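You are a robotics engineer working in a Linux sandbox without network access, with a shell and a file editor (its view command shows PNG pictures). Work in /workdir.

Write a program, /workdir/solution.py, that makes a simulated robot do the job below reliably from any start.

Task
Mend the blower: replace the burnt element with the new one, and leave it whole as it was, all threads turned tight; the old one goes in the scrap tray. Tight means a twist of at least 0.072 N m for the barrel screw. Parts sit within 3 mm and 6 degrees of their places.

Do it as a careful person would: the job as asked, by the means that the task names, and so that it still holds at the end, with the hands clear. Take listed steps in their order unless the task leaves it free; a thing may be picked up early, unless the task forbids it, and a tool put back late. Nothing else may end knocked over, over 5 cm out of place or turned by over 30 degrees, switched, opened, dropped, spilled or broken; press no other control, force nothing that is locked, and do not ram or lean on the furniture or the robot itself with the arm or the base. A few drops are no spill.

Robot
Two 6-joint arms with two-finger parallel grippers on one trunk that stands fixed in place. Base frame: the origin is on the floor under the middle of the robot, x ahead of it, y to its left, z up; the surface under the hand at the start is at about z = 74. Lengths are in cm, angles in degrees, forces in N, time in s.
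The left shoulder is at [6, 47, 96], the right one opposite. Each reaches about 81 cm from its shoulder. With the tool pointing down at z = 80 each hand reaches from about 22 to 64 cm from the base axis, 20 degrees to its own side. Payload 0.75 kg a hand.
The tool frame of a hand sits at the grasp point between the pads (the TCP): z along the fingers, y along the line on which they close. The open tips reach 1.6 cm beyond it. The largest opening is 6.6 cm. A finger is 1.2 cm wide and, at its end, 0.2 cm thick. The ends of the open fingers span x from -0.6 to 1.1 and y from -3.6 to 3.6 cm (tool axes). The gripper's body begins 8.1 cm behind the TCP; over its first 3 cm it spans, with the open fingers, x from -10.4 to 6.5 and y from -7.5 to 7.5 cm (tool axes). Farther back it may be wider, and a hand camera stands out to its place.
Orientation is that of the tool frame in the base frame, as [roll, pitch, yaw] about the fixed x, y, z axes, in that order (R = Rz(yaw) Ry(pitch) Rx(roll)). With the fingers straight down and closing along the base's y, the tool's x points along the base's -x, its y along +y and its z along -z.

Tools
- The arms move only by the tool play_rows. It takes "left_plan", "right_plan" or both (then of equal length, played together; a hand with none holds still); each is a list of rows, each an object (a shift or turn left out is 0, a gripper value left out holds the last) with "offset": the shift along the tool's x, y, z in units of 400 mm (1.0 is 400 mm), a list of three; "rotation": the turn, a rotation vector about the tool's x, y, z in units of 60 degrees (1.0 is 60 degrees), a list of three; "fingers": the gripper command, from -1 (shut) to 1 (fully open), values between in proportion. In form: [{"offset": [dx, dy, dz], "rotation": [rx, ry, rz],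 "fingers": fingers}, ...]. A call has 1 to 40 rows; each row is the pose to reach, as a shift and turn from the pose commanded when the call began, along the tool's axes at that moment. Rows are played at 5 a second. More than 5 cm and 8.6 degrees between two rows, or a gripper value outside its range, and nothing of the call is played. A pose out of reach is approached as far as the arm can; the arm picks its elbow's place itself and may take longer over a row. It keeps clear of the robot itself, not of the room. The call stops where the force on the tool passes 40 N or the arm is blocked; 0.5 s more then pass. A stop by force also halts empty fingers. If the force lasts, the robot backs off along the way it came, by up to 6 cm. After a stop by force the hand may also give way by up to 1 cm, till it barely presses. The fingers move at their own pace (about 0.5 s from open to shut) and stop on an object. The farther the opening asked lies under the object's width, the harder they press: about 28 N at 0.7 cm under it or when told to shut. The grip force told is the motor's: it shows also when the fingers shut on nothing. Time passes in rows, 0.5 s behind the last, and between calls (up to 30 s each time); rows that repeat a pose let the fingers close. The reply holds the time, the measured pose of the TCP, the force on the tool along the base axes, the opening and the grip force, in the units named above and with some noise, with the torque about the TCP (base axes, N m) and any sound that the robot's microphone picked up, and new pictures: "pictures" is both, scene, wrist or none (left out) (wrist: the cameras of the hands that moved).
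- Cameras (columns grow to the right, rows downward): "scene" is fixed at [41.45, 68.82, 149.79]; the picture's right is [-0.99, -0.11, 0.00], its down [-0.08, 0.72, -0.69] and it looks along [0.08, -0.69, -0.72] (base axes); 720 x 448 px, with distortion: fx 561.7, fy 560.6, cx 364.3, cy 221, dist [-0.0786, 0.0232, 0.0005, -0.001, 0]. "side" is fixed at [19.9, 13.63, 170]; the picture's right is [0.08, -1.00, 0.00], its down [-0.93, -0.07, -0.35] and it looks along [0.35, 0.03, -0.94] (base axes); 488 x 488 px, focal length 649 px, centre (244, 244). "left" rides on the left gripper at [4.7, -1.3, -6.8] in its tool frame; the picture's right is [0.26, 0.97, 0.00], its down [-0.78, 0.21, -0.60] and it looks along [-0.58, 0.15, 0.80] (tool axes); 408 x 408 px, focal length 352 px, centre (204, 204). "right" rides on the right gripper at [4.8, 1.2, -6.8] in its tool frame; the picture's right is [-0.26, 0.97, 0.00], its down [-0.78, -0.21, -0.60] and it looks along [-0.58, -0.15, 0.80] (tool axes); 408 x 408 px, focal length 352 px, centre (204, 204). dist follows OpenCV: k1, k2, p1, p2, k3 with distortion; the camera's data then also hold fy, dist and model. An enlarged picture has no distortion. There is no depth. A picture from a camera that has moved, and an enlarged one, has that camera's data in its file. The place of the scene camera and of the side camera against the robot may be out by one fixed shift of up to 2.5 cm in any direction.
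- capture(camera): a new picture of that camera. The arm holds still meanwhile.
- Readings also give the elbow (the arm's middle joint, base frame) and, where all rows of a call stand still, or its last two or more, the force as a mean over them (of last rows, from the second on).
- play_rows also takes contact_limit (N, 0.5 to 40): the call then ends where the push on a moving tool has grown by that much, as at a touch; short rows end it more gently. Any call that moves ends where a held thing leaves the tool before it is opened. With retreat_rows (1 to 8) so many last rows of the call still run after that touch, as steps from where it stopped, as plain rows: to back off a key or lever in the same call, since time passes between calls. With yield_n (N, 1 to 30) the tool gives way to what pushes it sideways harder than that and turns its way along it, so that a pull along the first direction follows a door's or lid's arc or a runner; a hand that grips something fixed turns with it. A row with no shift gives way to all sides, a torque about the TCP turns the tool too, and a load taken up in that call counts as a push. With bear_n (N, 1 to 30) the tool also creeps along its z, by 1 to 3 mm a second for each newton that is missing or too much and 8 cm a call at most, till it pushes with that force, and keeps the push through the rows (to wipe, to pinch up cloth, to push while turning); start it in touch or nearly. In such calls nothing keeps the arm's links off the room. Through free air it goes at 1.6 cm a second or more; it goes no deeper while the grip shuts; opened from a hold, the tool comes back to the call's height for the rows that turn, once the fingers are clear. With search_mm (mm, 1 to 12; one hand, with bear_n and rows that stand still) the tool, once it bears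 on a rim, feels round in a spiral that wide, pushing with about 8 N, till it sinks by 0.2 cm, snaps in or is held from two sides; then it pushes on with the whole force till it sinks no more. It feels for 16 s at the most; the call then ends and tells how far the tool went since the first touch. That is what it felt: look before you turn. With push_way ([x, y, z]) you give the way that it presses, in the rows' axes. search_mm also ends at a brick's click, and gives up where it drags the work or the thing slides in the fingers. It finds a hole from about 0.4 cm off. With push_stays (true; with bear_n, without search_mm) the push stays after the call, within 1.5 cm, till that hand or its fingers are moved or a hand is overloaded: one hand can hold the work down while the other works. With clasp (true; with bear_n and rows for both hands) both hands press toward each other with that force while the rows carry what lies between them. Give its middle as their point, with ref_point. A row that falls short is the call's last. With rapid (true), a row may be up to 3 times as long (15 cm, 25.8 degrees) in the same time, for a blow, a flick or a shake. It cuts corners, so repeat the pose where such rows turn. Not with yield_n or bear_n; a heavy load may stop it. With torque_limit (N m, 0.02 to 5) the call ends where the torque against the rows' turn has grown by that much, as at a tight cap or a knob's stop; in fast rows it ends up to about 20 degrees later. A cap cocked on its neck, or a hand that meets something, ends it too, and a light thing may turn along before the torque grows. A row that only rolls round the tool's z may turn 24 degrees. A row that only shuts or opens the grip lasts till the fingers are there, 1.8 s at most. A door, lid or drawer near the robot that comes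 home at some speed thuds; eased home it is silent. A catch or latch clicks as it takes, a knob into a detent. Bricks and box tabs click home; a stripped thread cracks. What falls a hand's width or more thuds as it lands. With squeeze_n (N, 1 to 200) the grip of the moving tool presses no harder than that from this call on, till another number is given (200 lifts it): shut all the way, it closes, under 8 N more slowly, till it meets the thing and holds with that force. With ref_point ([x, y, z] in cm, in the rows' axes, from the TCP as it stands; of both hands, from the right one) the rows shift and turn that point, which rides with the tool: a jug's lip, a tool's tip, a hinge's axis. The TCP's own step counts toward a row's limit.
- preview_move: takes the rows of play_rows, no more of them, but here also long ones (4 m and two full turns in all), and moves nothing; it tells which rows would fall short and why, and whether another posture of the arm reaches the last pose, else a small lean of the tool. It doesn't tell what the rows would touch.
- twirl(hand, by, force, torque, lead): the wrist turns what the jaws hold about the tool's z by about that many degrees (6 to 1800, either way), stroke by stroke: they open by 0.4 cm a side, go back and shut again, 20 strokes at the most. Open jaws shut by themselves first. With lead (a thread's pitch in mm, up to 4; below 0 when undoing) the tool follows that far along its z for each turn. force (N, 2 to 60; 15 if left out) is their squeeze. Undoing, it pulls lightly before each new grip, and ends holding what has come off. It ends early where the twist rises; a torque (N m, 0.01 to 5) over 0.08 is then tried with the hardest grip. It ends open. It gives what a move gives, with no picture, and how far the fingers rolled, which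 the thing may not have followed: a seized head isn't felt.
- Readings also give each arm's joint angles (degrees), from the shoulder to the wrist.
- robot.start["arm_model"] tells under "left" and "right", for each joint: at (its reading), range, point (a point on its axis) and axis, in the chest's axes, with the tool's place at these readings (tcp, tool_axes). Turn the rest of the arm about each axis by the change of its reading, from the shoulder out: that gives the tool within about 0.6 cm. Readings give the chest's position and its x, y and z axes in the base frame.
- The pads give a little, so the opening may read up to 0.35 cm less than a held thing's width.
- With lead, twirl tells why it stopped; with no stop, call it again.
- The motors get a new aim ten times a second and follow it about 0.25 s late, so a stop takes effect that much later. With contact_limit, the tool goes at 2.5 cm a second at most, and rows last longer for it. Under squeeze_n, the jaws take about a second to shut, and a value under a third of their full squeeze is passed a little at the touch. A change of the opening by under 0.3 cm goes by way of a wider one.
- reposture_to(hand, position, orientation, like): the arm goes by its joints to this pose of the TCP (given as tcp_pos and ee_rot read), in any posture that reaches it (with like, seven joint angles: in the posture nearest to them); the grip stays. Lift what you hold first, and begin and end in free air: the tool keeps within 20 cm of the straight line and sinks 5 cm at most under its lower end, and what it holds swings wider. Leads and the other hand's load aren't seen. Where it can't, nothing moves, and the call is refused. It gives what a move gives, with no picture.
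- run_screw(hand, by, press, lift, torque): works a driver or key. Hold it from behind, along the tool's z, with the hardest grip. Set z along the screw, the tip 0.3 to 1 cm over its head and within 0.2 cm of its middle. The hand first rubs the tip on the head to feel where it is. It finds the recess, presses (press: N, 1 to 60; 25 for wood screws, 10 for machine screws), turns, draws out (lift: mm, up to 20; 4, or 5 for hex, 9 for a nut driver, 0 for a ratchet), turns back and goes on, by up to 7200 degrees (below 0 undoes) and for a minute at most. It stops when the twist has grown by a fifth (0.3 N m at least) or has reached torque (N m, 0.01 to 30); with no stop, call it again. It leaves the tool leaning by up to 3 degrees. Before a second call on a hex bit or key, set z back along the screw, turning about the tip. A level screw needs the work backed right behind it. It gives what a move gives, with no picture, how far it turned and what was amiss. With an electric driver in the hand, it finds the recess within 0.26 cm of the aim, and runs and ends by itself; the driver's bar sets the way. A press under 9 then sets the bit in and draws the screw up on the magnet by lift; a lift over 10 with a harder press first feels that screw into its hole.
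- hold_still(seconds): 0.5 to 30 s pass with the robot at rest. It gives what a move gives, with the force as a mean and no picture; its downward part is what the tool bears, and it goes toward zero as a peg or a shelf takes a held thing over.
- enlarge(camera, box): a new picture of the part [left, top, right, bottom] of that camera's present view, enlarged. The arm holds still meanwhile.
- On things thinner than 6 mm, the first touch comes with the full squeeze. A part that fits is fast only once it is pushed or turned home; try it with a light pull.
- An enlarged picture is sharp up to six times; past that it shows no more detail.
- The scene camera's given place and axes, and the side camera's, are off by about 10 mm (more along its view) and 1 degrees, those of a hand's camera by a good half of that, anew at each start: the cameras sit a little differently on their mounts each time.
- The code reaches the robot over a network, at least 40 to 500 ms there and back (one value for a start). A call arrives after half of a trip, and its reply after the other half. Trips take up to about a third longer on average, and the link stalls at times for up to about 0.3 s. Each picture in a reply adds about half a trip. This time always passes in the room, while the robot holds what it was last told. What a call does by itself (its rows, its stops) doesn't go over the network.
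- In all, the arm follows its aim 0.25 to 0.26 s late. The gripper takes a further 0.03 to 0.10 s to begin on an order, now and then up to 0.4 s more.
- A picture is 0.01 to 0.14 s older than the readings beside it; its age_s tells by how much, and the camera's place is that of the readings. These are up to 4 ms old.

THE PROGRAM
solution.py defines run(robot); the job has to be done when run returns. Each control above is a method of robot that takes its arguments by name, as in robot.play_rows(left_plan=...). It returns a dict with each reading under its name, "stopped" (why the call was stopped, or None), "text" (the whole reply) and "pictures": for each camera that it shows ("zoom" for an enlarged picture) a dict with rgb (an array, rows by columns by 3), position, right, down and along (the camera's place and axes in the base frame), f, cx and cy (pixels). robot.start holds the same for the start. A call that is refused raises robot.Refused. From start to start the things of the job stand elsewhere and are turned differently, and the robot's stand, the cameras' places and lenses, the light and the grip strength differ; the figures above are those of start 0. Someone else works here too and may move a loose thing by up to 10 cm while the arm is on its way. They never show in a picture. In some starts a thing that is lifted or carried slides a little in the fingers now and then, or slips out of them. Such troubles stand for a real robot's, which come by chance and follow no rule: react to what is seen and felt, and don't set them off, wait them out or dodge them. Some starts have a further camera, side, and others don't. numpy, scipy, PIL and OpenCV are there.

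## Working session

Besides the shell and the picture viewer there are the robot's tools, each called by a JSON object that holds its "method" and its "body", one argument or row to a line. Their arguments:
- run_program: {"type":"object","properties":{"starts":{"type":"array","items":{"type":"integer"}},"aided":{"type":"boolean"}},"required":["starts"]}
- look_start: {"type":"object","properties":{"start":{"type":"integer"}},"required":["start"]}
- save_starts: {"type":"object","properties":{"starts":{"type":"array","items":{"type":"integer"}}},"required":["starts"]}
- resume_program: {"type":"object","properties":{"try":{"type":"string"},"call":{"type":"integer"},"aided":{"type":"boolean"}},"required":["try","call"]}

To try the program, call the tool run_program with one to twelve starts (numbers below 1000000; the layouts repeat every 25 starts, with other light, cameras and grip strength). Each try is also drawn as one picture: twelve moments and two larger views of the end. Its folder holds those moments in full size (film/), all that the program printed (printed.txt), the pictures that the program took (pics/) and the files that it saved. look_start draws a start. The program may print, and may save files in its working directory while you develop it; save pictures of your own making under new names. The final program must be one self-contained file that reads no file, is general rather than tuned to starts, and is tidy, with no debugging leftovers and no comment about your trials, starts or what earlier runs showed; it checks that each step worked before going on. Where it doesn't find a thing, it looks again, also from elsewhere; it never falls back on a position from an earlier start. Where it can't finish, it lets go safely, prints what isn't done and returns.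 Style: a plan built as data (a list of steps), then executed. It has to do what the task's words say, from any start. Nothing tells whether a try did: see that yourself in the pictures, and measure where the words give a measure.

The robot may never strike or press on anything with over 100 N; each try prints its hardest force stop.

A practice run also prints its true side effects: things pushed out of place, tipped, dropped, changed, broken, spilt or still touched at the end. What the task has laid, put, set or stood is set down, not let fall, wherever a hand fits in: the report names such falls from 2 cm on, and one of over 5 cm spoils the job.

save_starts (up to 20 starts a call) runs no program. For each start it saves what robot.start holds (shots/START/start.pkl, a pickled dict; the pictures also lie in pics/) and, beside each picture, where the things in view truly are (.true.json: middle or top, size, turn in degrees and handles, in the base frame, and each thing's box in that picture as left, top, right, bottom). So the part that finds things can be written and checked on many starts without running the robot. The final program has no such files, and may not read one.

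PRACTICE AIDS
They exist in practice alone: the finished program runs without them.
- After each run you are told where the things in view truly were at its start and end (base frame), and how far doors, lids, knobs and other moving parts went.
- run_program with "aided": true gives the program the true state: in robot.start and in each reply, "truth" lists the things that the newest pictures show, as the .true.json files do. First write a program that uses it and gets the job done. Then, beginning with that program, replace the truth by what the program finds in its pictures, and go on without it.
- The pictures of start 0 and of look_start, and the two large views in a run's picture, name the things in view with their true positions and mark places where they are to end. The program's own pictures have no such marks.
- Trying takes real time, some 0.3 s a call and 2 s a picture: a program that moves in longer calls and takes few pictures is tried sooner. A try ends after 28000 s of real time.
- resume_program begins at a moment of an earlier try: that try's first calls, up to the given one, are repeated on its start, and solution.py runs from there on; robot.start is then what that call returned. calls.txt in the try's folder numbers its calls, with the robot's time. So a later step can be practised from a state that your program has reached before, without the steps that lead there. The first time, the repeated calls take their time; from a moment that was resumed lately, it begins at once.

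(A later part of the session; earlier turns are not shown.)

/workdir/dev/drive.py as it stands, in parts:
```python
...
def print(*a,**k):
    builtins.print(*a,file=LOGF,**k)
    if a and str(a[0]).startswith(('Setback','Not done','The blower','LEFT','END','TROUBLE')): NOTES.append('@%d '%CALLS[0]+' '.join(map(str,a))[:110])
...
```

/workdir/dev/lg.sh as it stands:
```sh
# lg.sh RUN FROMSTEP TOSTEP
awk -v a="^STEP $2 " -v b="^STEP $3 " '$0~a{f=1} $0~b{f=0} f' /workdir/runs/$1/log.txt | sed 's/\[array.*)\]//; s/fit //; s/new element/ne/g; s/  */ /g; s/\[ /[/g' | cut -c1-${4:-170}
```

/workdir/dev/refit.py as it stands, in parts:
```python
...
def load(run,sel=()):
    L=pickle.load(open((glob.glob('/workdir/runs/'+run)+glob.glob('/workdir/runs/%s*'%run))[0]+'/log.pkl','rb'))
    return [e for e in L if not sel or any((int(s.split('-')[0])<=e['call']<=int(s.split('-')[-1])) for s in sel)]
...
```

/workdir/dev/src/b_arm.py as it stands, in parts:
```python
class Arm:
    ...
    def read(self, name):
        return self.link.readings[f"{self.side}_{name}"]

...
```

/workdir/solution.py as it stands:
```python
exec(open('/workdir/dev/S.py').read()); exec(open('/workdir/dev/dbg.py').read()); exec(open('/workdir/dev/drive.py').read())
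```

```bash
cd /workdir; sh dev/lg.sh 081_start171 12 99 220 | head -60; grep -c STALL runs/081_*/log.txt
```

```text
STEP 12 take_off barrel call 805 t 1010.7 real 1532
 > 805 pull_off barrel
 shut 816 left barrel gap [3.21] h 6.15 off [0.02 -0.02 -0. ] axis [-0. 0. -1.]
 gauge 821 barrel [0.01 0.04 1.21] [0.28 -0.7 -0.42] blo93 boa0 sle100 bar96 F [1.8, -2.2, -7.5]
 = 833 blower err[-0.33 0.08 0.08] tilt 0.1/0 yaw 0/-90.0; barrel err[-0.3 -0.01 -0.01] tilt 0.1/0 yaw -90/179.0
STEP 13 take_off sleeve call 833 t 1043.1 real 1582
 > 833 pull_off sleeve
 shut 845 left sleeve gap [2.73] h 4.20 off [-0. -0.05 0. ] axis [0. -0. -1.]
 gauge 849 sleeve [0.08 -0.1 0.81] [-0.38 0.07 0.28] blo92 boa100 bur0 sle79 F [-0.6, 0.1, -6.9]
 at take_off:88 > pull_off:71 > regard:100 call 851
Setback in 'take off sleeve': the sleeve does not show in the jaws
STEP - recover call 851 t 1064.2 real 1625
 ! call 854 stopped in row 4 (left hand): the held thing left the tool; the commanded pose is now the 
 ~ call 854 ['heard: thud, thud']
 at recover:346 > part_hands:55 > stand_by:51 > travel:46 > sweep:170 > follow:143 > <genexpr>:143 > play:39 > play:128 > send:104 call 854
STEP - recover call 854 t 1082.7 real 1641
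 ~ call 855 ['heard: crash']
 > 860 check_blower
STEP 13 take_off sleeve call 862 t 1094.4 real 1649
 > 862 locate sleeve
 > 862 check_blower
 > 865 seek sleeve
 at take_off:86 > locate:378 > seek:163 call 886
Setback in 'take off sleeve': the sleeve is not to be seen
STEP - recover call 886 t 1136.4 real 1686
 > 892 check_blower
STEP 13 take_off sleeve call 894 t 1148.7 real 1697
 > 894 locate sleeve
 > 894 check_blower
 > 897 seek sleeve
 at take_off:86 > locate:378 > seek:163 call 918
Setback in 'take off sleeve': the sleeve is not to be seen
STEP - recover call 918 t 1193.5 real 1744
 > 924 check_blower
STEP 13 take_off sleeve call 926 t 1205.8 real 1755
 > 926 locate sleeve
 > 926 check_blower
 > 929 seek sleeve
 at take_off:86 > locate:378 > seek:163 call 950
Setback in 'take off sleeve': the sleeve is not to be seen
STEP - recover call 950 t 1254.4 real 1804
 > 956 check_blower
STEP 13 take_off sleeve call 958 t 1267.3 real 1815
 > 958 locate sleeve
 > 958 check_blower
 > 961 seek sleeve
 at take_off:86 > locate:378 > seek:163 call 982
Setback in 'take off sleeve': the sleeve is not to be seen
STEP - recover call 982 t 1316.6 real 1861
 > 988 check_blower
STEP 13 take_off sleeve call 990 t 1329.5 real 1872
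 > 990 locate sleeve
 > 990 check_blower
 > 994 seek sleeve
 at take_off:86 > locate:378 > seek:163 call 1016
Setback in 'take off sleeve': the sleeve is not to be seen
STEP - recover call 1016 t 1386.2 real 1929
 > 1022 check_blower
STEP 13 take_off sleeve call 1024 t 1401.0 real 1941
 > 1024 locate sleeve
runs/081_start150/log.txt:0
runs/081_start152/log.txt:0
runs/081_start155/log.txt:0
runs/081_start157/log.txt:0
runs/081_start160/log.txt:0
runs/081_start162/log.txt:0
runs/081_start163/log.txt:0
runs/081_start166/log.txt:0
runs/081_start169/log.txt:1
runs/081_start171/log.txt:0
runs/081_start172/log.txt:0
runs/081_start173/log.txt:0
```

```bash
cd /workdir; sh dev/lg.sh 081_start157 17 99 220 | head -90
```

```text
STEP 17 put_on barrel call 787 t 1103.3 real 1578
 > 787 pick_standing barrel
 shut 798 left barrel gap [3.23] h 6.13 off [-0. 0.03 -0. ] axis [-0. -0. -1.]
 > 800 park barrel
 > 811 pick_standing barrel
 shut 822 left barrel gap [3.23] h 6.17 off [-0.06 -0.01 -0. ] axis [0. 0. -1.]
 gauge 829 barrel [0.05 -0.24 9.83] [-0.04 -0.24 -0.05] blo100 boa89 sle100 bar85 F [13.0, -11.9, 0.9]
 gauge 833 barrel [0.08 -0.05 8.04] [-0.31 0.89 0.1 ] blo100 boa100 sle100 bar95 F [1.4, -0.3, 3.4]
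 gauge 836 barrel [-0.02 0.01 7. ] [0.23 0.22 -0.2 ] blo100 boa100 sle100 bar99 F [12.0, -12.3, 0.3]
 gauge 839 barrel [-0.13 -0.06 6.34] [-0.04 0.14 0.06] blo100 boa100 sle100 bar99 F [1.3, -2.0, 3.3]
 > 839 seat_barrel barrel
 gauge 842 barrel [0.04 0.08 1.35] [0.16 -0.03 0.1 ] blo100 boa0 sle91 bar96 F [2.3, -0.5, 2.2]
 gauge 853 barrel [0.09 -0.02 0.01] [-0.12 -0.08 0.2 ] blo99 boa0 sle100 bar90 F [-2.6, 2.2, 5.8]
 heads 853 [0.87, 0.77] [([40.3, 16.8, 85.1], -58.0, 47), ([40.6, 10.8, 84.9], 91.0, 0)]
 = 855 blower err[0.24 -0.11 0.32] tilt 0.2/0 yaw 0/-90.0; barrel err[0.19 -0.18 0.33] tilt 0.1/0 yaw 0/-90.0
STEP 18 tighten 0 call 855 t 1191.4 real 1723
 > 855 pick_lying driver
 grip right [10.9 1. 0. 0. 4. 1.6] depth 1.13 lean 3 leeway 0.50 at [-11.42 -23.99 1.25] -91 cpu 1.7
 shut 869 right driver gap [2.58] h 10.95 off [0. 0.01 0.51] axis [-1. 0. 0.]
 > 871 hand_over driver
 shut 893 left driver gap [2.23] h 13.05 off [0.02 0.07 -0. ] axis [-0. -0. -1.]
 sight 901 [0.08 -0.01 13.02] d [-0.01 -0.01 -0.02] roll -100 gap 2.23 [0.94, 1.0]
TOUCH [0.31 -0.17 0. ] tip [0.08 -0.01 13.02] d [-0. 0. 0.]
 stroke 923 n 10 0 1 False M 0.04 q7 -134 pre [-0.03 -0.06 0.43] at [-0.02 0.02 0.43] blo95 boa0 bar82 [76.4, 84.9]
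 sight 930 [0.38 -0.08 13.04] d [0.3 -0.07 0.02] roll -101 gap 2.23 [0.96, 0.98]
TOUCH [0.17 -0.11 0.01] tip [0.38 -0.08 13.05] d [-0. 0. 0.01]
 stroke 948 n 9 0 1 False M -0.03 q7 -134 pre [0.21 0.27 0.33] at [0.25 0.33 0.31] blo91 boa0 bar81 [76.4, 84.9]
 sight 955 [-0.01 0. 13.29] d [-0.4 0.08 0.24] roll -100 gap 2.23 [0.99, 0.98]
TOUCH [0.03 -0.05 0.01] tip [-0.01 0. 13.29] d [-0. 0. 0.01]
 stroke 975 n 8 0 1 False M 0.04 q7 -133 pre [0.05 0.02 0.37] at [0.06 0.12 0.32] blo91 boa0 bar90 [76.4, 84.9]
 sight 982 [0. -0.01 13.31] d [0.01 -0.01 0.03] roll -100 gap 2.23 [0.91, 0.97]
TOUCH [-0.08 -0.22 0.02] tip [0. -0.01 13.33] d [-0. 0. 0.02]
 stroke 1002 n 9 0 1 False M 0.05 q7 -134 pre [-0.17 0.05 0.29] at [-0.13 0.15 0.26] blo95 boa0 bar81 [76.4, 84.9]
 sight 1009 [0.01 -0.01 13.31] d [0. -0. -0.01] roll -100 gap 2.23 [0.92, 1.0]
TOUCH [0.04 0.11 0. ] tip [0.01 -0.01 13.32] d [-0. 0. 0.]
 stroke 1030 n 10 0 1 False M -0.01 q7 -134 pre [-0.19 0.08 0.15] at [-0.14 0.17 0.12] blo94 boa0 bar82 [76.4, 84.9]
 sight 1037 [-0.06 -0.01 13.32] d [-0.07 0. 0.01] roll -100 gap 2.23 [0.89, 1.0]
TOUCH [0.1 -0.02 -0.01] tip [-0.06 -0.01 13.31] d [0. -0. -0.01]
at [0.08 0.17 0.49] blo99 boa0 bar92 [84.9]
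 stroke 1065 n 15 0 1 False M -0.01 q7 -133 pre [-0.11 0.03 0.36] at [-0.11 0.12 0.33] blo90 boa0 bar82 [76.4, 84.9]
 at tighten:328 > drive:316 call 1068
Setback in 'tighten 0': screw 1 does not come to its end
STEP - recover call 1068 t 1486.6 real 2139
 > 1072 check_blower
STEP 18 tighten 0 call 1074 t 1499.3 real 2152
 sight 1077 [0.01 -0.02 13.3 ] d [0.07 -0.01 -0.01] roll -100 gap 2.23 [0.94, 0.95]
TOUCH [0.06 0.05 -0.03] tip [0.01 -0.02 13.28] d [0. -0. -0.03]
 stroke 1094 n 8 0 1 False M -0.01 q7 -133 pre [-0.2 0.08 0.34] at [-0.15 0.17 0.3 ] blo91 boa0 bar83 [76.4, 84.9]
 sight 1101 [-0.09 -0.02 13.31] d [-0.1 -0. 0.03] roll -100 gap 2.23 [0.89, 0.97]
TOUCH [0.04 -0.04 -0.01] tip [-0.09 -0.02 13.3 ] d [0. -0. -0.01]
 stroke 1119 n 8 0 1 False M -0.03 q7 -133 pre [-0.28 0.03 0.3 ] at [-0.27 0.1 0.28] blo94 boa0 bar82 [76.4]
 sight 1126 [-0.12 -0.02 13.31] d [-0.02 0. 0.02] roll -100 gap 2.23 [0.91, 0.95]
TOUCH [-0. -0.01 -0.04] tip [-0.12 -0.02 13.27] d [0. -0. -0.04]
 stroke 1145 n 10 0 1 False M 0.02 q7 -133 pre [-0.25 0.03 0.29] at [-0.21 0.09 0.27] blo94 boa0 bar82 [76.4, 84.9]
 sight 1152 [-0.13 -0.02 13.3 ] d [-0.01 0. 0.04] roll -100 gap 2.23 [0.93, 0.98]
TOUCH [-0.02 0.06 -0.05] tip [-0.13 -0.02 13.25] d [0. -0. -0.05]
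 stroke 1175 n 12 0 1 False M 0.0 q7 -134 pre [-0.2 0.06 0.26] at [-0.18 0.14 0.24] blo94 boa0 bar82 [76.4, 84.9]
 sight 1182 [-0.12 -0.03 13.3 ] d [0.01 -0.01 0.05] roll -100 gap 2.23 [0.94, 0.97]
TOUCH [0.01 -0.01 -0.04] tip [-0.12 -0.03 13.26] d [0. -0. -0.04]
 stroke 1199 n 7 0 1 False M -0.01 q7 -133 pre [-0.01 0.08 0.61] at [0.04 0.15 0.58] blo92 boa0 bar83 [76.4, 84.9]
 sight 1206 [-0.02 -0.04 13.25] d [0.1 -0.01 -0.01] roll -100 gap 2.23 [0.96, 0.98]
TOUCH [0.17 -0.15 0.02] tip [-0.02 -0.04 13.27] d [-0. 0. 0.02]
 stroke 1227 n 9 0 1 False M 0.03 q7 -133 pre [-0.12 0.03 0.39] at [-0.12 0.13 0.34] blo94 boa0 bar88 [76.4, 84.9]
 at tighten:328 > drive:316 call 1230
Setback in 'tighten 0': screw 1 does not come to its end
STEP - recover call 1230 t 1714.2 real 2429
 > 1234 check_blower
STEP 18 tighten 0 call 1236 t 1726.7 real 2441
 sight 1239 [0.12 -0.04 13.26] d [0.14 0. -0.01] roll -100 gap 2.23 [0.95, 1.0]
TOUCH [-0.11 -0.19 0.03] tip [0.12 -0.04 13.29] d [-0. 0. 0.03]
 stroke 1260 n 9 0 1 False M 0.03 q7 -133 pre [-0.05 0.26 0.41] at [-0.06 0.32 0.36] blo91 boa0 bar86 [76.4, 84.9]
 sight 1267 [0.3 -0.04 13.24] d [0.17 0. -0.04] roll -100 gap 2.23 [0.96, 0.98]
TOUCH [0.03 0.02 0.02] tip [0.3 -0.04 13.26] d [-0. 0. 0.02]
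 stroke 1284 n 8 0 1 False M -0.04 q7 -134 pre [0.21 0.45 0.46] at [0.21 0.56 0.41] blo93 boa0 bar83 [76.4, 84.9]
 sight 1291 [0.43 -0.03 13.27] d [0.13 0. 0.01] roll -100 gap 2.23 [0.95, 1.0]
TOUCH [0.08 0.01 0.01] tip [0.43 -0.03 13.28] d [-0. 0. 0.01]
 stroke 1312 n 10 0 1 False M 0.03 q7 -134 pre [0.31 0.56 0.43] at [0.33 0.64 0.38] blo94 boa0 bar86 [76.4, 84.9]
 sight 1319 [-0.3 -0.05 13.32] d [-0.73 -0.01 0.04] roll -100 gap 2.23 [0.92, 0.97]
TOUCH [0.17 -0.04 -0.02] tip [-0.3 -0.05 13.3 ] d [0. -0. -0.02]
 stroke 1337 n 8 0 1 False M 0.01 q7 -134 pre [-0.3 -0.06 0.51] at [-0.27 0.02 0.49] blo93 boa0 bar87 [76.4]
 sight 1344 [-0.2 -0.05 13.31] d [0.1 0. 0.03] roll -100 gap 2.23 [0.93, 0.97]
TOUCH [0.06 0. -0.01] tip [-0.2 -0.05 13.29] d [0. -0. -0.01]
 stroke 1363 n 8 0 1 False M -0.04 q7 -133 pre [-0.17 -0.21 0.5 ] at [-0.16 -0.14 0.45] blo95 boa0 bar88 [76.4, 84.9]
 sight 1370 [-0.35 -0.05 13.28] d [-0.15 0. -0.01] roll -100 gap 2.23 [0.94, 0.98]
TOUCH [0.08 0.09 0.01] tip [-0.35 -0.05 13.29] d [-0. 0. 0.01]
 stroke 1390 n 11 0 1 False M 0.03 q7 -133 pre [-0.29 -0.02 0.25] at tighten:328 > drive:298 > look_at_bit:242 call 1391
Setback in 'tighten 0': the barrel does not show beside the driver's tip
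STEP - recover call 1391 t 1935.8 real 2679
 > 1396 check_blower
STEP 18 tighten 0 call 1398 t 1951.2 real 2697
```

```bash
cd /workdir; cat dev/show.py; python3 dev/show.py 081_start171 4 380 843-862
```

```text
# python3 dev/show.py run cols size call...   (overlay of logged views; no calls: all)
exec(open('/workdir/dev/tune.py').read())
run=(glob.glob('/workdir/runs/'+sys.argv[1])+glob.glob('/workdir/runs/%s*'%sys.argv[1]))[0]; L=pickle.load(open(run+'/log.pkl','rb')); sel=sys.argv[4:]
def want(c): return not sel or any((int(s.split('-')[0])<=c<=int(s.split('-')[-1])) for s in sel)
ims=[];lab=[]
for e in L:
    if not want(e['call']): continue
    v=View(unpack(e['view'])); names=[i[0] for i in e['items']]
    items=[((SKETCHES if n in e.get('sketch',[]) else MODELS)[n],*pr) for n,pr in e['all'].items() if n in names]; extra=[(MODELS[n],*pr) for n,pr in e['all'].items() if n not in names]
    for side,(g,p,R) in zip(('left','right'),e['hands']): (items if side+' hand' in names else extra).append((hand_model(g),p,R))
    if os.environ.get('RAW'): items=items[:0]; ims.append(v.rgb.astype(np.uint8))
    else: ims.append(overlay(v,items,scale=int(sys.argv[3])/v.size.max(),extra=extra,gamma=.8))
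    lab.append('%d %s '%(e['call'],e['arm'][0])+' '.join('%s%.0f'%(i[0][:3],100*i[5]) for i in e['items'] if i[5] is not None))
mont(ims,'/workdir/pics/a.png',int(sys.argv[2]),int(sys.argv[3]),lab)
```

View /workdir/pics/a.png

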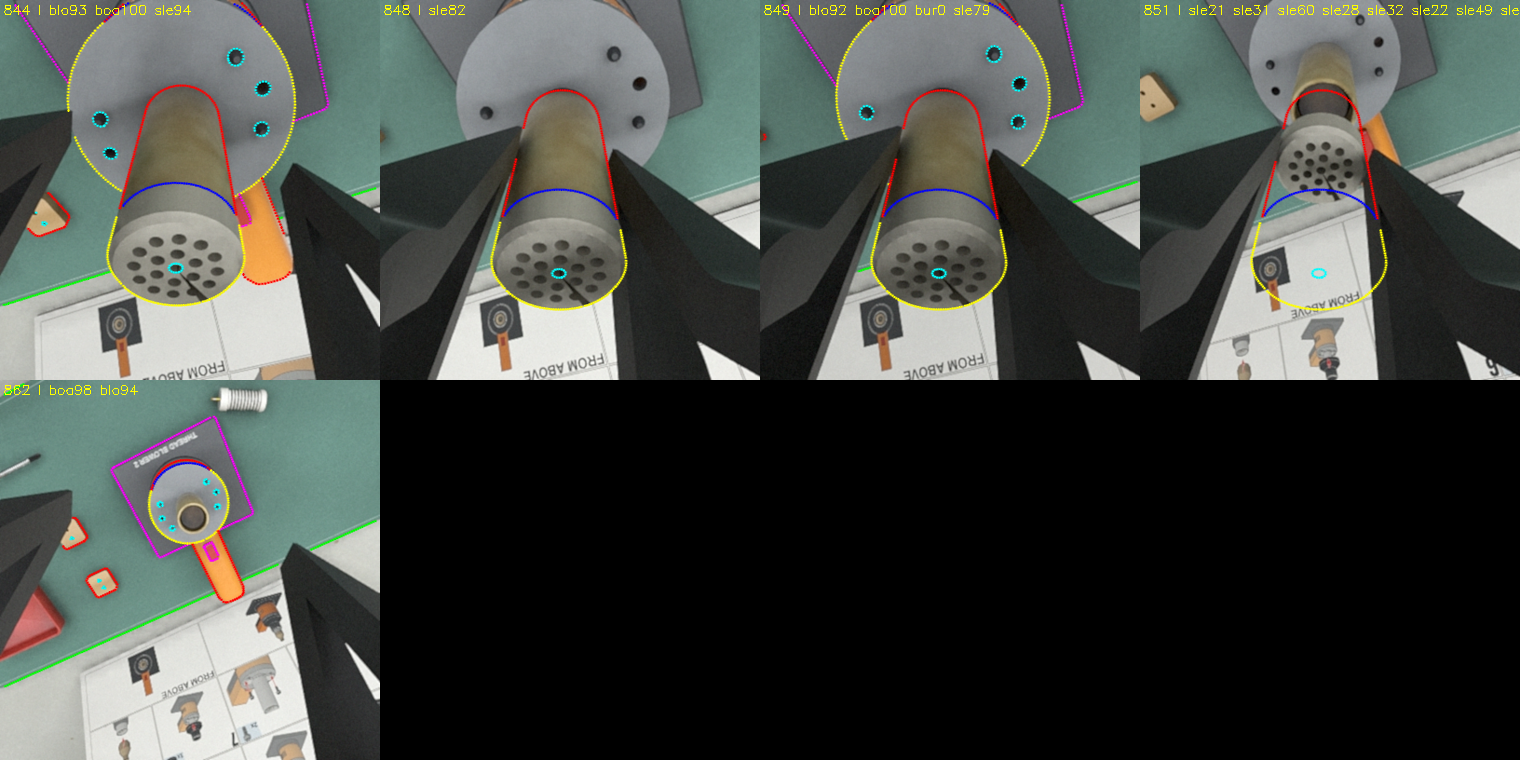

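```bash
cd /workdir; sed -n 845,857p runs/081_start171/calls.txt | cut -c1-260; ls runs/081_start171 | grep -v '^c[0-9]' ; RAW=1 python3 dev/show.py 081_start171 2 760 849-851; cp pics/a.png pics/b.png; python3 dev/show.py 081_start157 5 320 790-855
```

```text
845 1059.3 s play_rows
846 1060.2 s play_rows
847 1061.0 s play_rows
848 1061.2 s capture
849 1061.6 s capture
850 1064.2 s play_rows
851 1064.4 s capture
852 1079.7 s hold_still
853 1081.0 s play_rows
854 1082.7 s play_rows
855 1084.3 s hold_still
856 1086.4 s play_rows
857 1087.9 s play_rows
calls.txt
film
film.png
log.pkl
log.txt
pics
plays.pkl
printed.txt
solution.py
states.txt
```

View /workdir/pics/b.png

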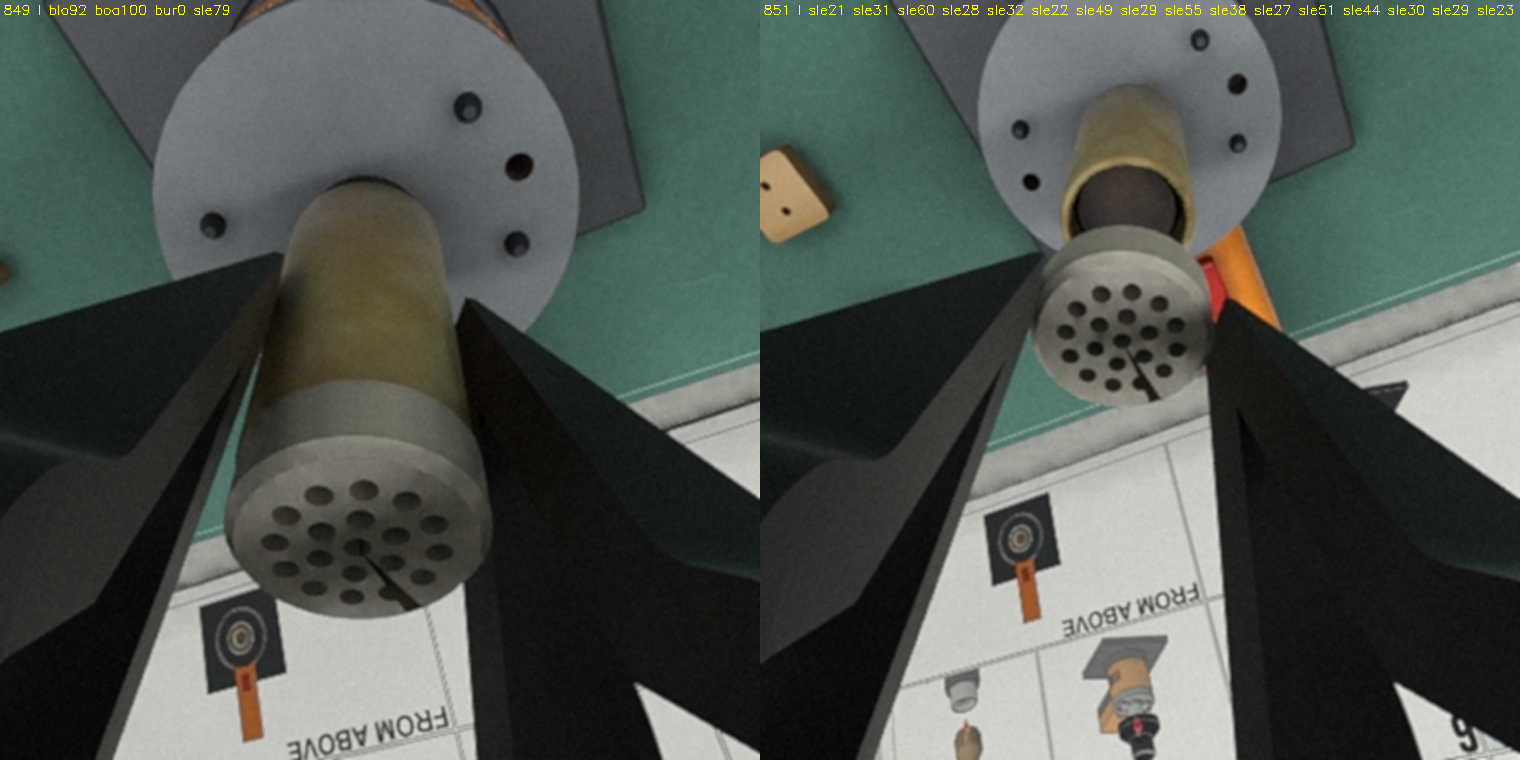

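View /workdir/pics/a.png

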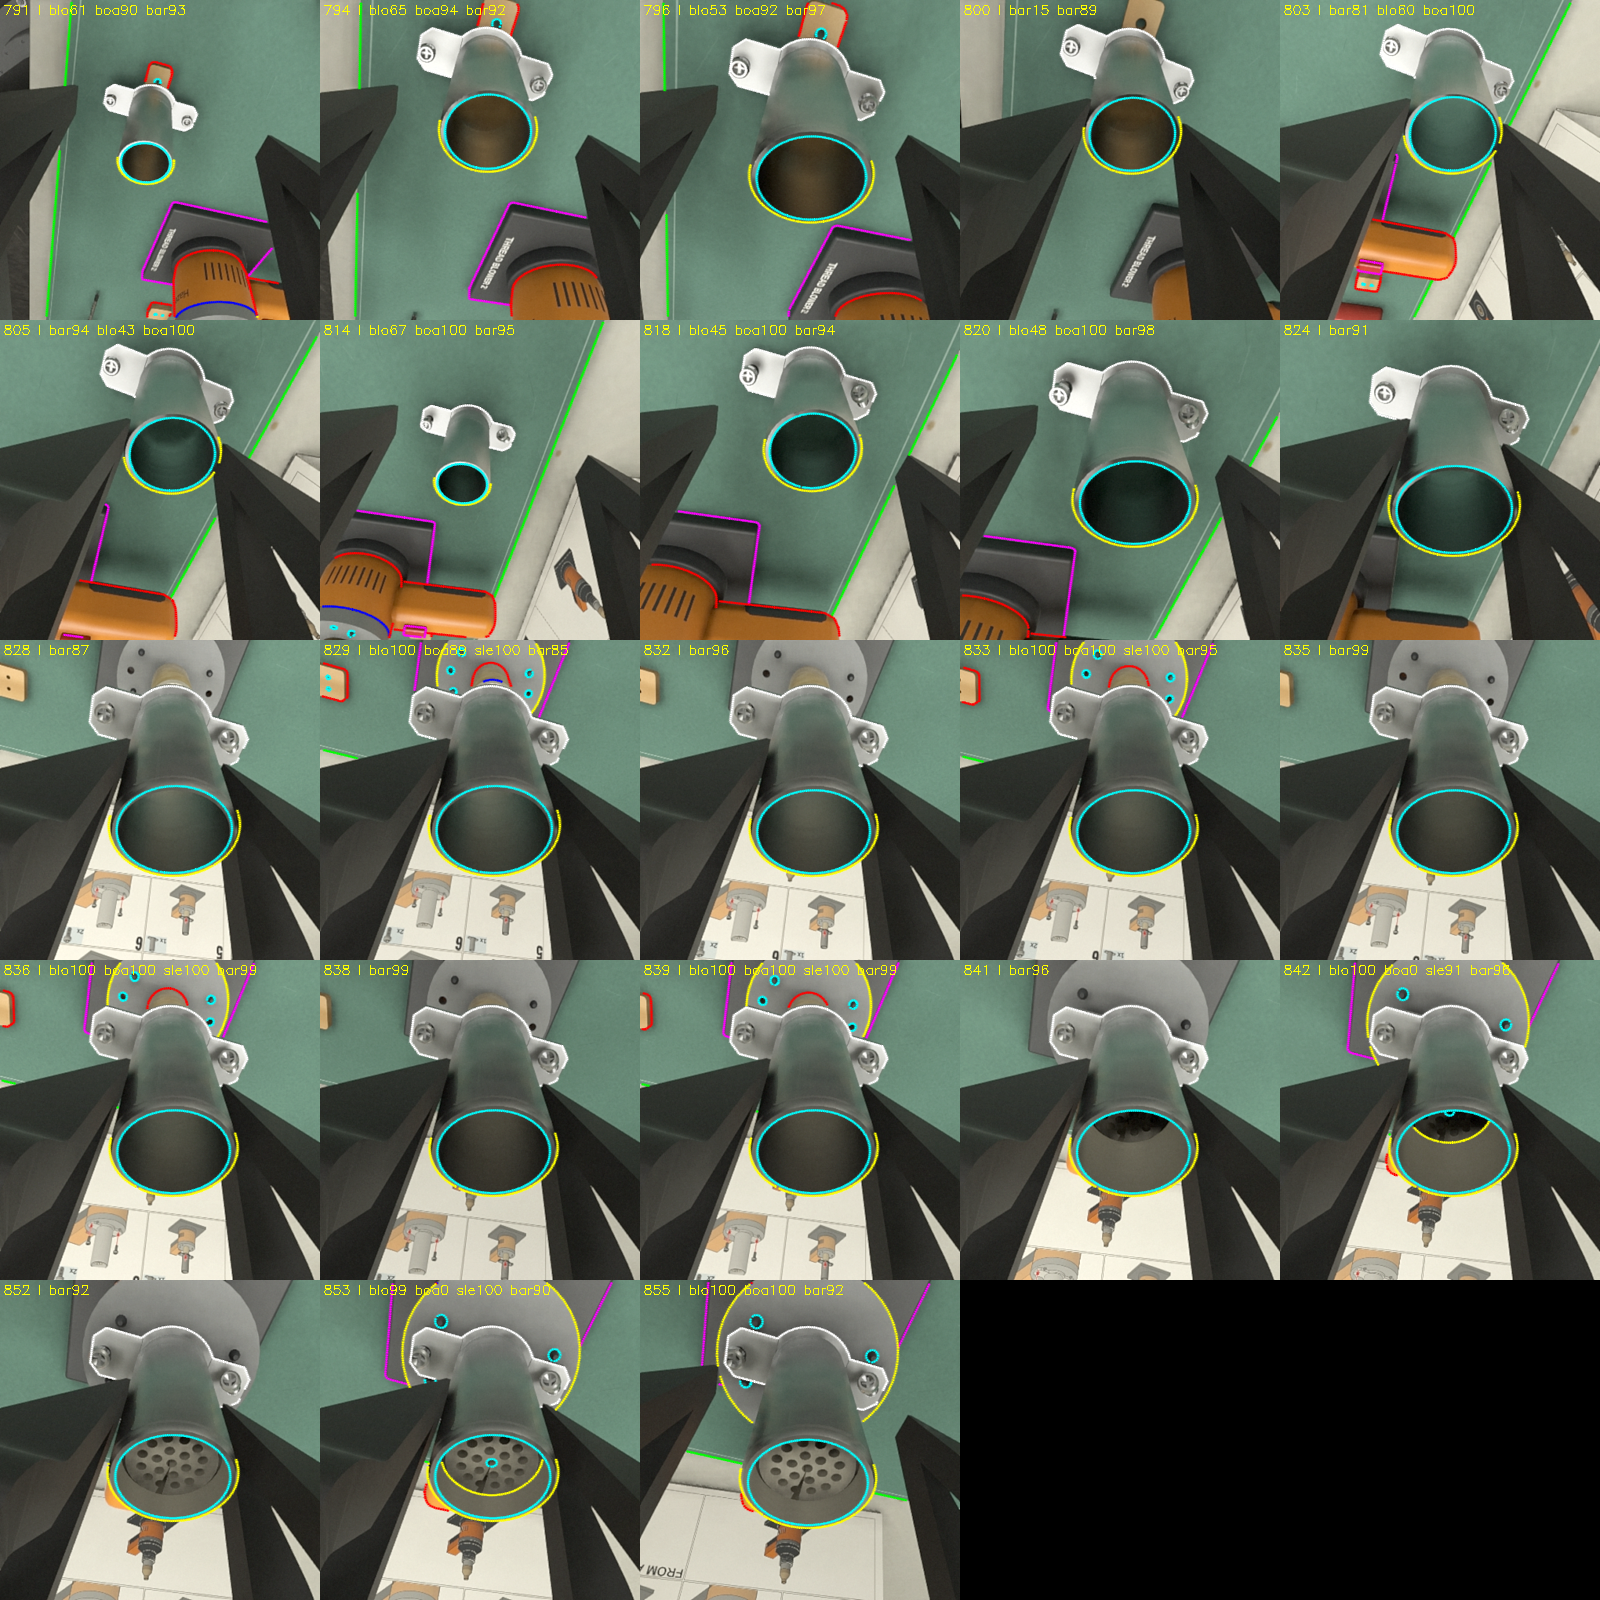

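```bash
cd /workdir; ls runs | cut -c1-3 | uniq -c | tail -8; cat > dev/t_slips.py <<'EOF'
# slides of held things between pictures
import sys,glob,pickle,numpy as np,re
from scipy.spatial.transform import Rotation
for run in sorted(glob.glob('/workdir/runs/'+sys.argv[1])):
    try: L=pickle.load(open(run+'/log.pkl','rb'))
    except Exception: continue
    txt=open(run+'/log.txt').read(); out=[]
    shuts=[(int(m[1]),m[2],m[3]) for m in re.finditer(r'shut (\d+) (left|right) (.*?) gap',txt)]
    for e in L:
        s=[x for x in shuts if x[0]<=e['call']]
        if not s or s[-1][1]!=e['arm']: continue
        name=s[-1][2]; it=[i for i in e['items'] if i[0]==name]
        if not it or e['gap']>{'guard':4.6,'nozzle':3.5,'barrel':3.5,'sleeve':3}.get(name,2.75): continue
        p0,R0=it[0][1:3]; p,R=e['all'][name]; d=R0.T@(p-p0); r=np.degrees(Rotation.from_matrix(R0.T@R).as_rotvec())
        if abs(d[2])>.35 or np.hypot(*r[:2])>5 or len(it)>12: out.append('%d(+%d) %s %s dz%.1f tilt%.0f n%d'%(e['call'],e['call']-s[-1][0],e['arm'][0],name,d[2],np.hypot(*r[:2]),len(it)))
    out+=['%s LEFT'%m[1] for m in re.finditer(r'call (\d+) stopped.*held thing left',txt)]
    out+=['JAWS '+m[1] for m in re.finditer(r'the (\w+( element)?) has left the jaws',txt)]
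    print(run[14:],'; '.join(out))
EOF
python3 dev/t_slips.py '0[78][0-9]_*' | tail -62
```

```text
      1 074
     12 075
      1 076
      1 077
      1 078
     12 079
     12 080
     12 081
070_start0 
071_start53 
072_start53 
073_start0 
074_start0 
075_start75 618(+10) r burnt element dz0.1 tilt5 n2
075_start77 657(+3) r burnt element dz-0.4 tilt1 n1; 698(+2) l new element dz0.0 tilt0 n62; 880(+5) l sleeve dz-0.4 tilt0 n1; 918 LEFT
075_start78 697(+2) l new element dz0.6 tilt0 n2
075_start79 628(+3) l burnt element dz0.4 tilt0 n1; 655(+11) r burnt element dz-0.1 tilt6 n2
075_start80 
075_start81 1213(+35) l sleeve dz0.4 tilt0 n1
075_start82 
075_start84 538(+3) l sleeve dz0.5 tilt0 n1; 832(+51) l barrel dz-0.5 tilt1 n1
075_start85 620(+15) l new element dz0.4 tilt1 n1
075_start86 723(+92) l driver dz-0.4 tilt0 n1; 1054(+2) r new element dz0.4 tilt1 n1; 1111(+14) l new element dz0.4 tilt1 n1; 1143(+2) l sleeve dz-1.8 tilt1 n4; 1297 LEFT
075_start87 93(+2) l guard dz0.4 tilt0 n1; 99(+8) l guard dz-0.5 tilt1 n1
075_start95 538(+12) r burnt element dz-0.0 tilt6 n2; 570(+5) r new element dz-0.5 tilt6 n2; 1301(+69) l driver dz-0.4 tilt2 n1
076_start82 
077_start82 
078_start82 
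079_start100 
079_start102 479(+232) l driver dz0.2 tilt1 n45
079_start103 541(+4) l sleeve dz-0.4 tilt1 n1; 689(+2) l new element dz0.2 tilt6 n1; 721(+34) l new element dz0.0 tilt0 n62; 730(+43) l new element dz0.0 tilt0 n62; 739(+52) l new element dz0.1 tilt8 n24; 778(+91) l new element dz0.5 tilt29 n2; 820(+133) l new element dz1.0 tilt27 n62
079_start104 548(+3) l sleeve dz-0.4 tilt1 n1; 834(+8) r driver dz0.2 tilt9 n13
079_start105 
079_start107 612(+2) l new element dz0.0 tilt6 n1
079_start111 733(+24) l sleeve dz0.4 tilt0 n1
079_start115 645(+2) l new element dz0.3 tilt8 n2; 659(+16) l new element dz0.4 tilt1 n1
079_start117 
079_start119 527(+3) l barrel dz-0.4 tilt0 n1; 490 LEFT; JAWS driver
079_start123 95(+9) l guard dz-0.4 tilt1 n1; 223(+87) l driver dz1.3 tilt18 n60; 227(+91) l driver dz0.1 tilt3 n62; 243(+3) r driver dz0.0 tilt0 n62; 256(+16) r driver dz0.0 tilt0 n62; 266(+26) r driver dz0.0 tilt0 n62; 276(+36) r driver dz0.0 tilt0 n62; 286(+46) r driver dz0.0 tilt0 n62; 296(+56) r driver dz0.0 tilt0 n62; 306(+66) r driver dz0.0 tilt0 n62; 315(+75) r driver dz3.8 tilt44 n62
079_start124 148(+8) r driver dz-0.2 tilt1 n62; 799(+8) r driver dz0.0 tilt12 n2; 118 LEFT
080_start126 
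080_start131 
080_start133 729(+2) r new element dz0.2 tilt5 n2; 733(+6) r new element dz-0.2 tilt6 n2
080_start134 598(+3) l sleeve dz0.6 tilt0 n1; 659(+11) r burnt element dz0.0 tilt5 n2
080_start135 
080_start137 832 LEFT
080_start138 726(+9) r burnt element dz0.0 tilt5 n1
080_start139 549(+11) r burnt element dz-0.1 tilt7 n2
080_start141 573(+11) r burnt element dz-0.1 tilt7 n2
080_start143 634(+3) l sleeve dz0.4 tilt1 n1
080_start145 525(+3) l burnt element dz0.4 tilt1 n1
080_start146 
081_start150 660(+2) l new element dz-0.5 tilt1 n1
081_start152 507(+3) l barrel dz0.4 tilt1 n1; 536(+2) l sleeve dz0.4 tilt1 n1
081_start155 567(+9) r burnt element dz0.0 tilt7 n2
081_start157 800(+2) l barrel dz-2.6 tilt0 n2; 824(+2) l barrel dz0.4 tilt1 n1
081_start160 544(+12) r burnt element dz0.0 tilt6 n2
081_start162 589(+11) r burnt element dz-0.1 tilt8 n2
081_start163 102(+3) l guard dz0.4 tilt0 n1; 105(+6) l guard dz-0.5 tilt1 n1; 661(+6) l sleeve dz-0.4 tilt2 n1; 696(+9) l burnt element dz-0.7 tilt2 n2; 959(+2) r driver dz0.0 tilt0 n62; 961 LEFT; 988 LEFT
081_start166 514(+3) l barrel dz0.4 tilt0 n1; 603(+12) r burnt element dz-0.0 tilt8 n2; 740(+2) l barrel dz0.4 tilt2 n1
081_start169 
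081_start171 851(+6) l sleeve dz0.0 tilt0 n62; 854 LEFT
081_start172 131(+8) r driver dz0.3 tilt12 n2; 835(+8) r driver dz0.4 tilt13 n2
081_start173 560(+11) r burnt element dz-0.0 tilt7 n2; 1329(+2) l guard dz-0.7 tilt0 n1; 1332(+5) l guard dz-0.4 tilt0 n1
```

```bash
cd /workdir; ctx(){ echo "== $1"; grep -n "call $2 stopped" runs/$1/log.txt | cut -d: -f1 | while read n; do sed -n "$((n-$3)),$((n+$4))p" runs/$1/log.txt | sed 's/  */ /g' | cut -c1-190; done; }; ctx 075_start77 918 5 4; ctx 075_start86 1297 6 4; ctx 079_start119 490 4 3; ctx 079_start124 118 4 3; ctx 080_start137 832 6 3; ctx 081_start163 961 7 22; grep -B3 -A3 STALL runs/081_start169/log.txt | cut -c1-260
```

```text
== 075_start77
 gauge 902 sleeve [ 0.03 -0.01 0.03] [-0.09 -0.25 -0.08] fit blo100 boa0 new0 sle93 F [-0.5, 0.4, 8.2]
 = 904 blower err[ 0.27 0.36 -0.08] tilt 0.2/0 yaw 0/-90.0; sleeve err[ 0.26 0.34 -0.11] tilt 0.3/0 yaw 0/-87.0
STEP 17 put_on barrel call 904 t 1428.7 real 1869
 > 904 pick_standing barrel
 shut 915 left barrel gap [3.23] h 6.11 off [-0.01 0.04 0. ] axis [ 0. 0. -1.]
 ! call 918 stopped in row 2 (left hand): the held thing left the tool; the commanded pose is now the 
 at put_on:187 > start_on:120 > steer:115 > travel:45 > sweep:159 > follow:132 > play:39 > play:121 > send:100 call 918
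Setback in 'put on barrel': the left arm stopped in row 2 (left hand): the held thing left the tool; the commanded pose is now the measured one
STEP - recover call 918 t 1458.0 real 1901
 > 922 check_blower
== 075_start86
 heads 1276 [0.69, 0.67] [([40.7, 17.0, 84.9], -156.0, 0), ([40.7, 10.8, 84.9], -88.0, 0)]
 = 1278 blower err[ 0.09 -0.05 0.04] tilt 0.2/0 yaw -0/-90.0; barrel err[ 0.1 -0.02 0.07] tilt 0.3/0 yaw -0/-90.0
STEP 18 tighten 0 call 1278 t 1806.9 real 2416
 > 1278 pick_lying driver
 shut 1292 right driver gap [2.55] h 10.88 off [-0. -0.03 0.54] axis [-1. 0. -0.]
 > 1294 hand_over driver
 ! call 1297 stopped in row 8 (right hand): the held thing left the tool; the commanded pose is now the
 at tighten:309 > drive:276 > bring_bit:230 > fetch:354 > hand_over:306 > offer:269 > travel:45 > sweep:159 > follow:132 > play:39 > play:121 > send:100 call 1297
Setback in 'tighten 0': the right arm stopped in row 8 (right hand): the held thing left the tool; the commanded pose is now the measured one
STEP - recover call 1297 t 1841.7 real 2445
 > 1301 check_blower
== 079_start119
 shut 467 right driver gap [2.56] h 10.91 off [0. 0.02 0.36] axis [-1. -0. 0.]
 at put_back:212 > set_down:192 > regard:83 > lose:177 call 486
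Setback in 'put back driver': the driver has left the jaws
STEP - recover call 486 t 680.0 real 884
 ! call 490 stopped in row 4 (right hand): the held thing left the tool; the commanded pose is now the
 at recover:341 > part_hands:57 > stand_by:52 > travel:47 > sweep:157 > follow:132 > play:39 > play:121 > send:100 call 490
STEP 11 put_back driver call 490 t 685.8 real 892
 > 490 locate driver
== 079_start124
 > 102 pick_lying driver
 grip right [10.9 1. 0. 0. 4. 1.6] depth 1.20 lean 3 leeway 0.50 at [-11.53 -24.07 1.31] -90 cpu 1.6
 shut 113 right driver gap [2.58] h 10.91 off [-0. 0.05 0.46] axis [-1. -0. -0.]
 > 115 hand_over driver
 ! call 118 stopped in row 3 (right hand): the held thing left the tool; the commanded pose is now the
 at undo:319 > drive:290 > bring_bit:244 > fetch:374 > hand_over:326 > offer:289 > travel:47 > sweep:157 > follow:132 > play:39 > play:121 > send:100 call 118
Setback in 'undo 0': the right arm stopped in row 3 (right hand): the held thing left the tool; the commanded pose is now the measured one
STEP - recover call 118 t 177.8 real 204
== 080_start137
 gauge 823 barrel [0.14 0.01 1.31] [ 0.14 -0.75 -0.47] fit blo100 boa0 sle88 bar96 F [-8.1, 5.7, -0.8]
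 gauge 830 barrel [ 0.03 -0.09 -0.01] [ 0. 0.47 -0.29] fit blo96 boa0 sle100 bar95 F [1.3, -1.2, 9.9]
 heads 830 [0.47, 0.63] [([40.6, 22.0, 84.9], 84.0, 0), ([40.6, 15.8, 84.9], 128.0, 0)]
 at put_on:206 call 830
Setback in 'put on barrel': the barrel does not go home
STEP - recover call 830 t 1441.1 real 2039
 ! call 832 stopped in row 6 (left hand): the held thing left the tool; the commanded pose is now the 
 at recover:342 > back_off:52 > move:147 > follow:132 > play:39 > play:121 > send:100 call 832
STEP - recover call 832 t 1447.9 real 2048
 > 838 check_blower
== 081_start163
STEP 18 tighten 0 call 936 t 1426.3 real 2048
 > 936 pick_lying driver
 grip right [10.9 1. 0. 0. 4. 1.6] depth 1.07 lean 3 leeway 0.50 at [-11.27 -24.02 1.25] -91 cpu 1.8
 shut 957 right driver gap [2.6] h 10.88 off [0. 0. 0.6] axis [-1. 0. 0.]
 at tighten:328 > drive:295 > bring_bit:249 > fetch:388 > pick_lying:189 > regard:100 call 959
Setback in 'tighten 0': the driver does not show in the jaws
STEP - recover call 959 t 1463.7 real 2108
 ! call 961 stopped in row 1 (right hand): the held thing left the tool; the commanded pose is now the
 at recover:343 > set_fingers:220 > send:104 call 961
STEP - recover call 961 t 1488.4 real 2121
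 > 967 check_blower
STEP 18 tighten 0 call 969 t 1503.6 real 2133
 > 969 locate driver
 > 969 seek driver
 > 974 pick_lying driver
 grip right [10.9 1. 0. 0. 4. 1.6] depth 1.13 lean 3 leeway 0.50 at [-11.42 -23.75 1.31] -92 cpu 1.9
 shut 983 right driver gap [2.58] h 10.88 off [-0. 0.01 0.55] axis [-1. 0. -0.]
 > 985 hand_over driver
 ! call 988 stopped in row 15 (right hand): the held thing left the tool; the commanded pose is now th
 at tighten:328 > drive:295 > bring_bit:249 > fetch:392 > hand_over:344 > offer:307 > travel:46 > sweep:170 > follow:143 > <genexpr>:143 > play:39 > play:128 > send:104 call 988
Setback in 'tighten 0': the right arm stopped in row 15 (right hand): the held thing left the tool; the commanded pose is now the measured one
STEP - recover call 988 t 1541.8 real 2172
 > 994 check_blower
STEP 18 tighten 0 call 996 t 1555.6 real 2182
 > 996 locate driver
 > 996 seek driver
 > 1001 pick_lying driver
 grip right [10.9 1. 0. 0. 4. 1.6] depth 1.18 lean 3 leeway 0.50 at [-10.1 -13.93 1.34] -43 cpu 1.5
 shut 1011 right driver gap [2.58] h 10.83 off [ 0. -0.01 0.5 ] axis [-1. 0. 0.]
 > 1013 hand_over driver
   stroke 402 n 8 1 -1 False M 0.0 q7 135 pre [0.1  0.07 1.01] sat [0.08 0.01 0.99] tip [-0.08  0.   13.06] d [0.01 0.03 0.  ] at [0.05 0.   0.99] fit blo98 boa0 bar99 [84.9, 84.9]
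STEP 11 put_back driver call 405 t 580.2 real 879
  > 405 hand_over driver
      STALL 409 right [ 57.55  14.97 112.88   8.9    1.11 -14.1 ] []
   shut 422 right driver gap [2.5] h 10.81 off [-0.   -0.07  0.35] axis [-1.  0. -0.]
   = 440 blower err[-0.28  0.46  0.19] tilt 0.1/0 yaw 1/-90.0; driver err[ 0.15 -0.   -0.08] tilt 87.1/0 yaw -90/90.0
STEP 12 take_off barrel call 440 t 639.3 real 959
```

```bash
cd /workdir; grep -l "squeeze" dev/*.py dev/*/*.py runs/*/solution.py 2>/dev/null | head -30; grep -n "sleeve\": Hold\|squeeze_n" dev/src_bak1/*.py dev/x*.py dev/e*.py 2>/dev/null | cut -c1-200 | head -30; ls dev | tr '\n' ' '
```

```text
dev/src/i_hands.py
dev/src_bak1/i_hands.py
dev/src_bak2/i_hands.py
dev/src_bak3/i_hands.py
dev/src_bak4/i_hands.py
dev/src_bak5/i_hands.py
dev/src_bak6/i_hands.py
dev/src_bak7/i_hands.py
dev/src_bak8/i_hands.py
runs/007_start0/solution.py
runs/008_start0/solution.py
runs/013_start0/solution.py
runs/015_start0/solution.py
runs/016_start0/solution.py
runs/035_start0/solution.py
runs/036_start0/solution.py
runs/044_start0/solution.py
runs/045_start0/solution.py
runs/046_start0/solution.py
runs/047_start0/solution.py
dev/src_bak1/i_hands.py:9:         "sleeve": Hold(4.2, 0.9, 2.75, 4), "burnt element": Hold(3.9, 0.75, 2.15, 25),
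dev/src_bak1/i_hands.py:60:        arm.set_fingers(0, 6, squeeze_n=hold.squeeze)
S.py __pycache__ build.sh cfg.json dbg.py drive.py drv1.pkl drv2.pkl drv3.pkl ed.py exp.py exp_fingers.py fails.py fake.py fing.pkl fit1.py fric.py inner0.pkl inner1.pkl kin0.py lg.sh lib0.py lint.py m1.py mont.py outer0.pkl outer1.pkl outer2.pkl play.py pm.py q1.py q2.py q3.py rect.py refit.py sfm.py show.py src src_bak1 src_bak2 src_bak3 src_bak4 src_bak5 src_bak6 src_bak7 src_bak8 stub.sh t2.py t_102.py t_123.py t_78.py t_at.py t_body.py t_cmp.py t_drv.py t_drv2.py t_drv3.py t_el.py t_find.py t_fing.py t_fric.py t_fric2.py t_fric3.py t_fric4.py t_fric5.py t_fric6.py t_fric7.py t_fric8.py t_grip.py t_grip2.py t_grip3.py t_hand.py t_heads.py t_heads2.py t_holes.py t_inner.py t_inner2.py t_low.py t_mount.py t_ne.py t_outer.py t_outer2.py t_plays.py t_plays2.py t_q.py t_regard.py t_scores.py t_screws.py t_seek.py t_slips.py t_st2.py t_steps.py t_strokes.py tips.py tune.py x_barrel.py x_barrel2.py x_fric.py x_fric2.py x_pins.py 
```

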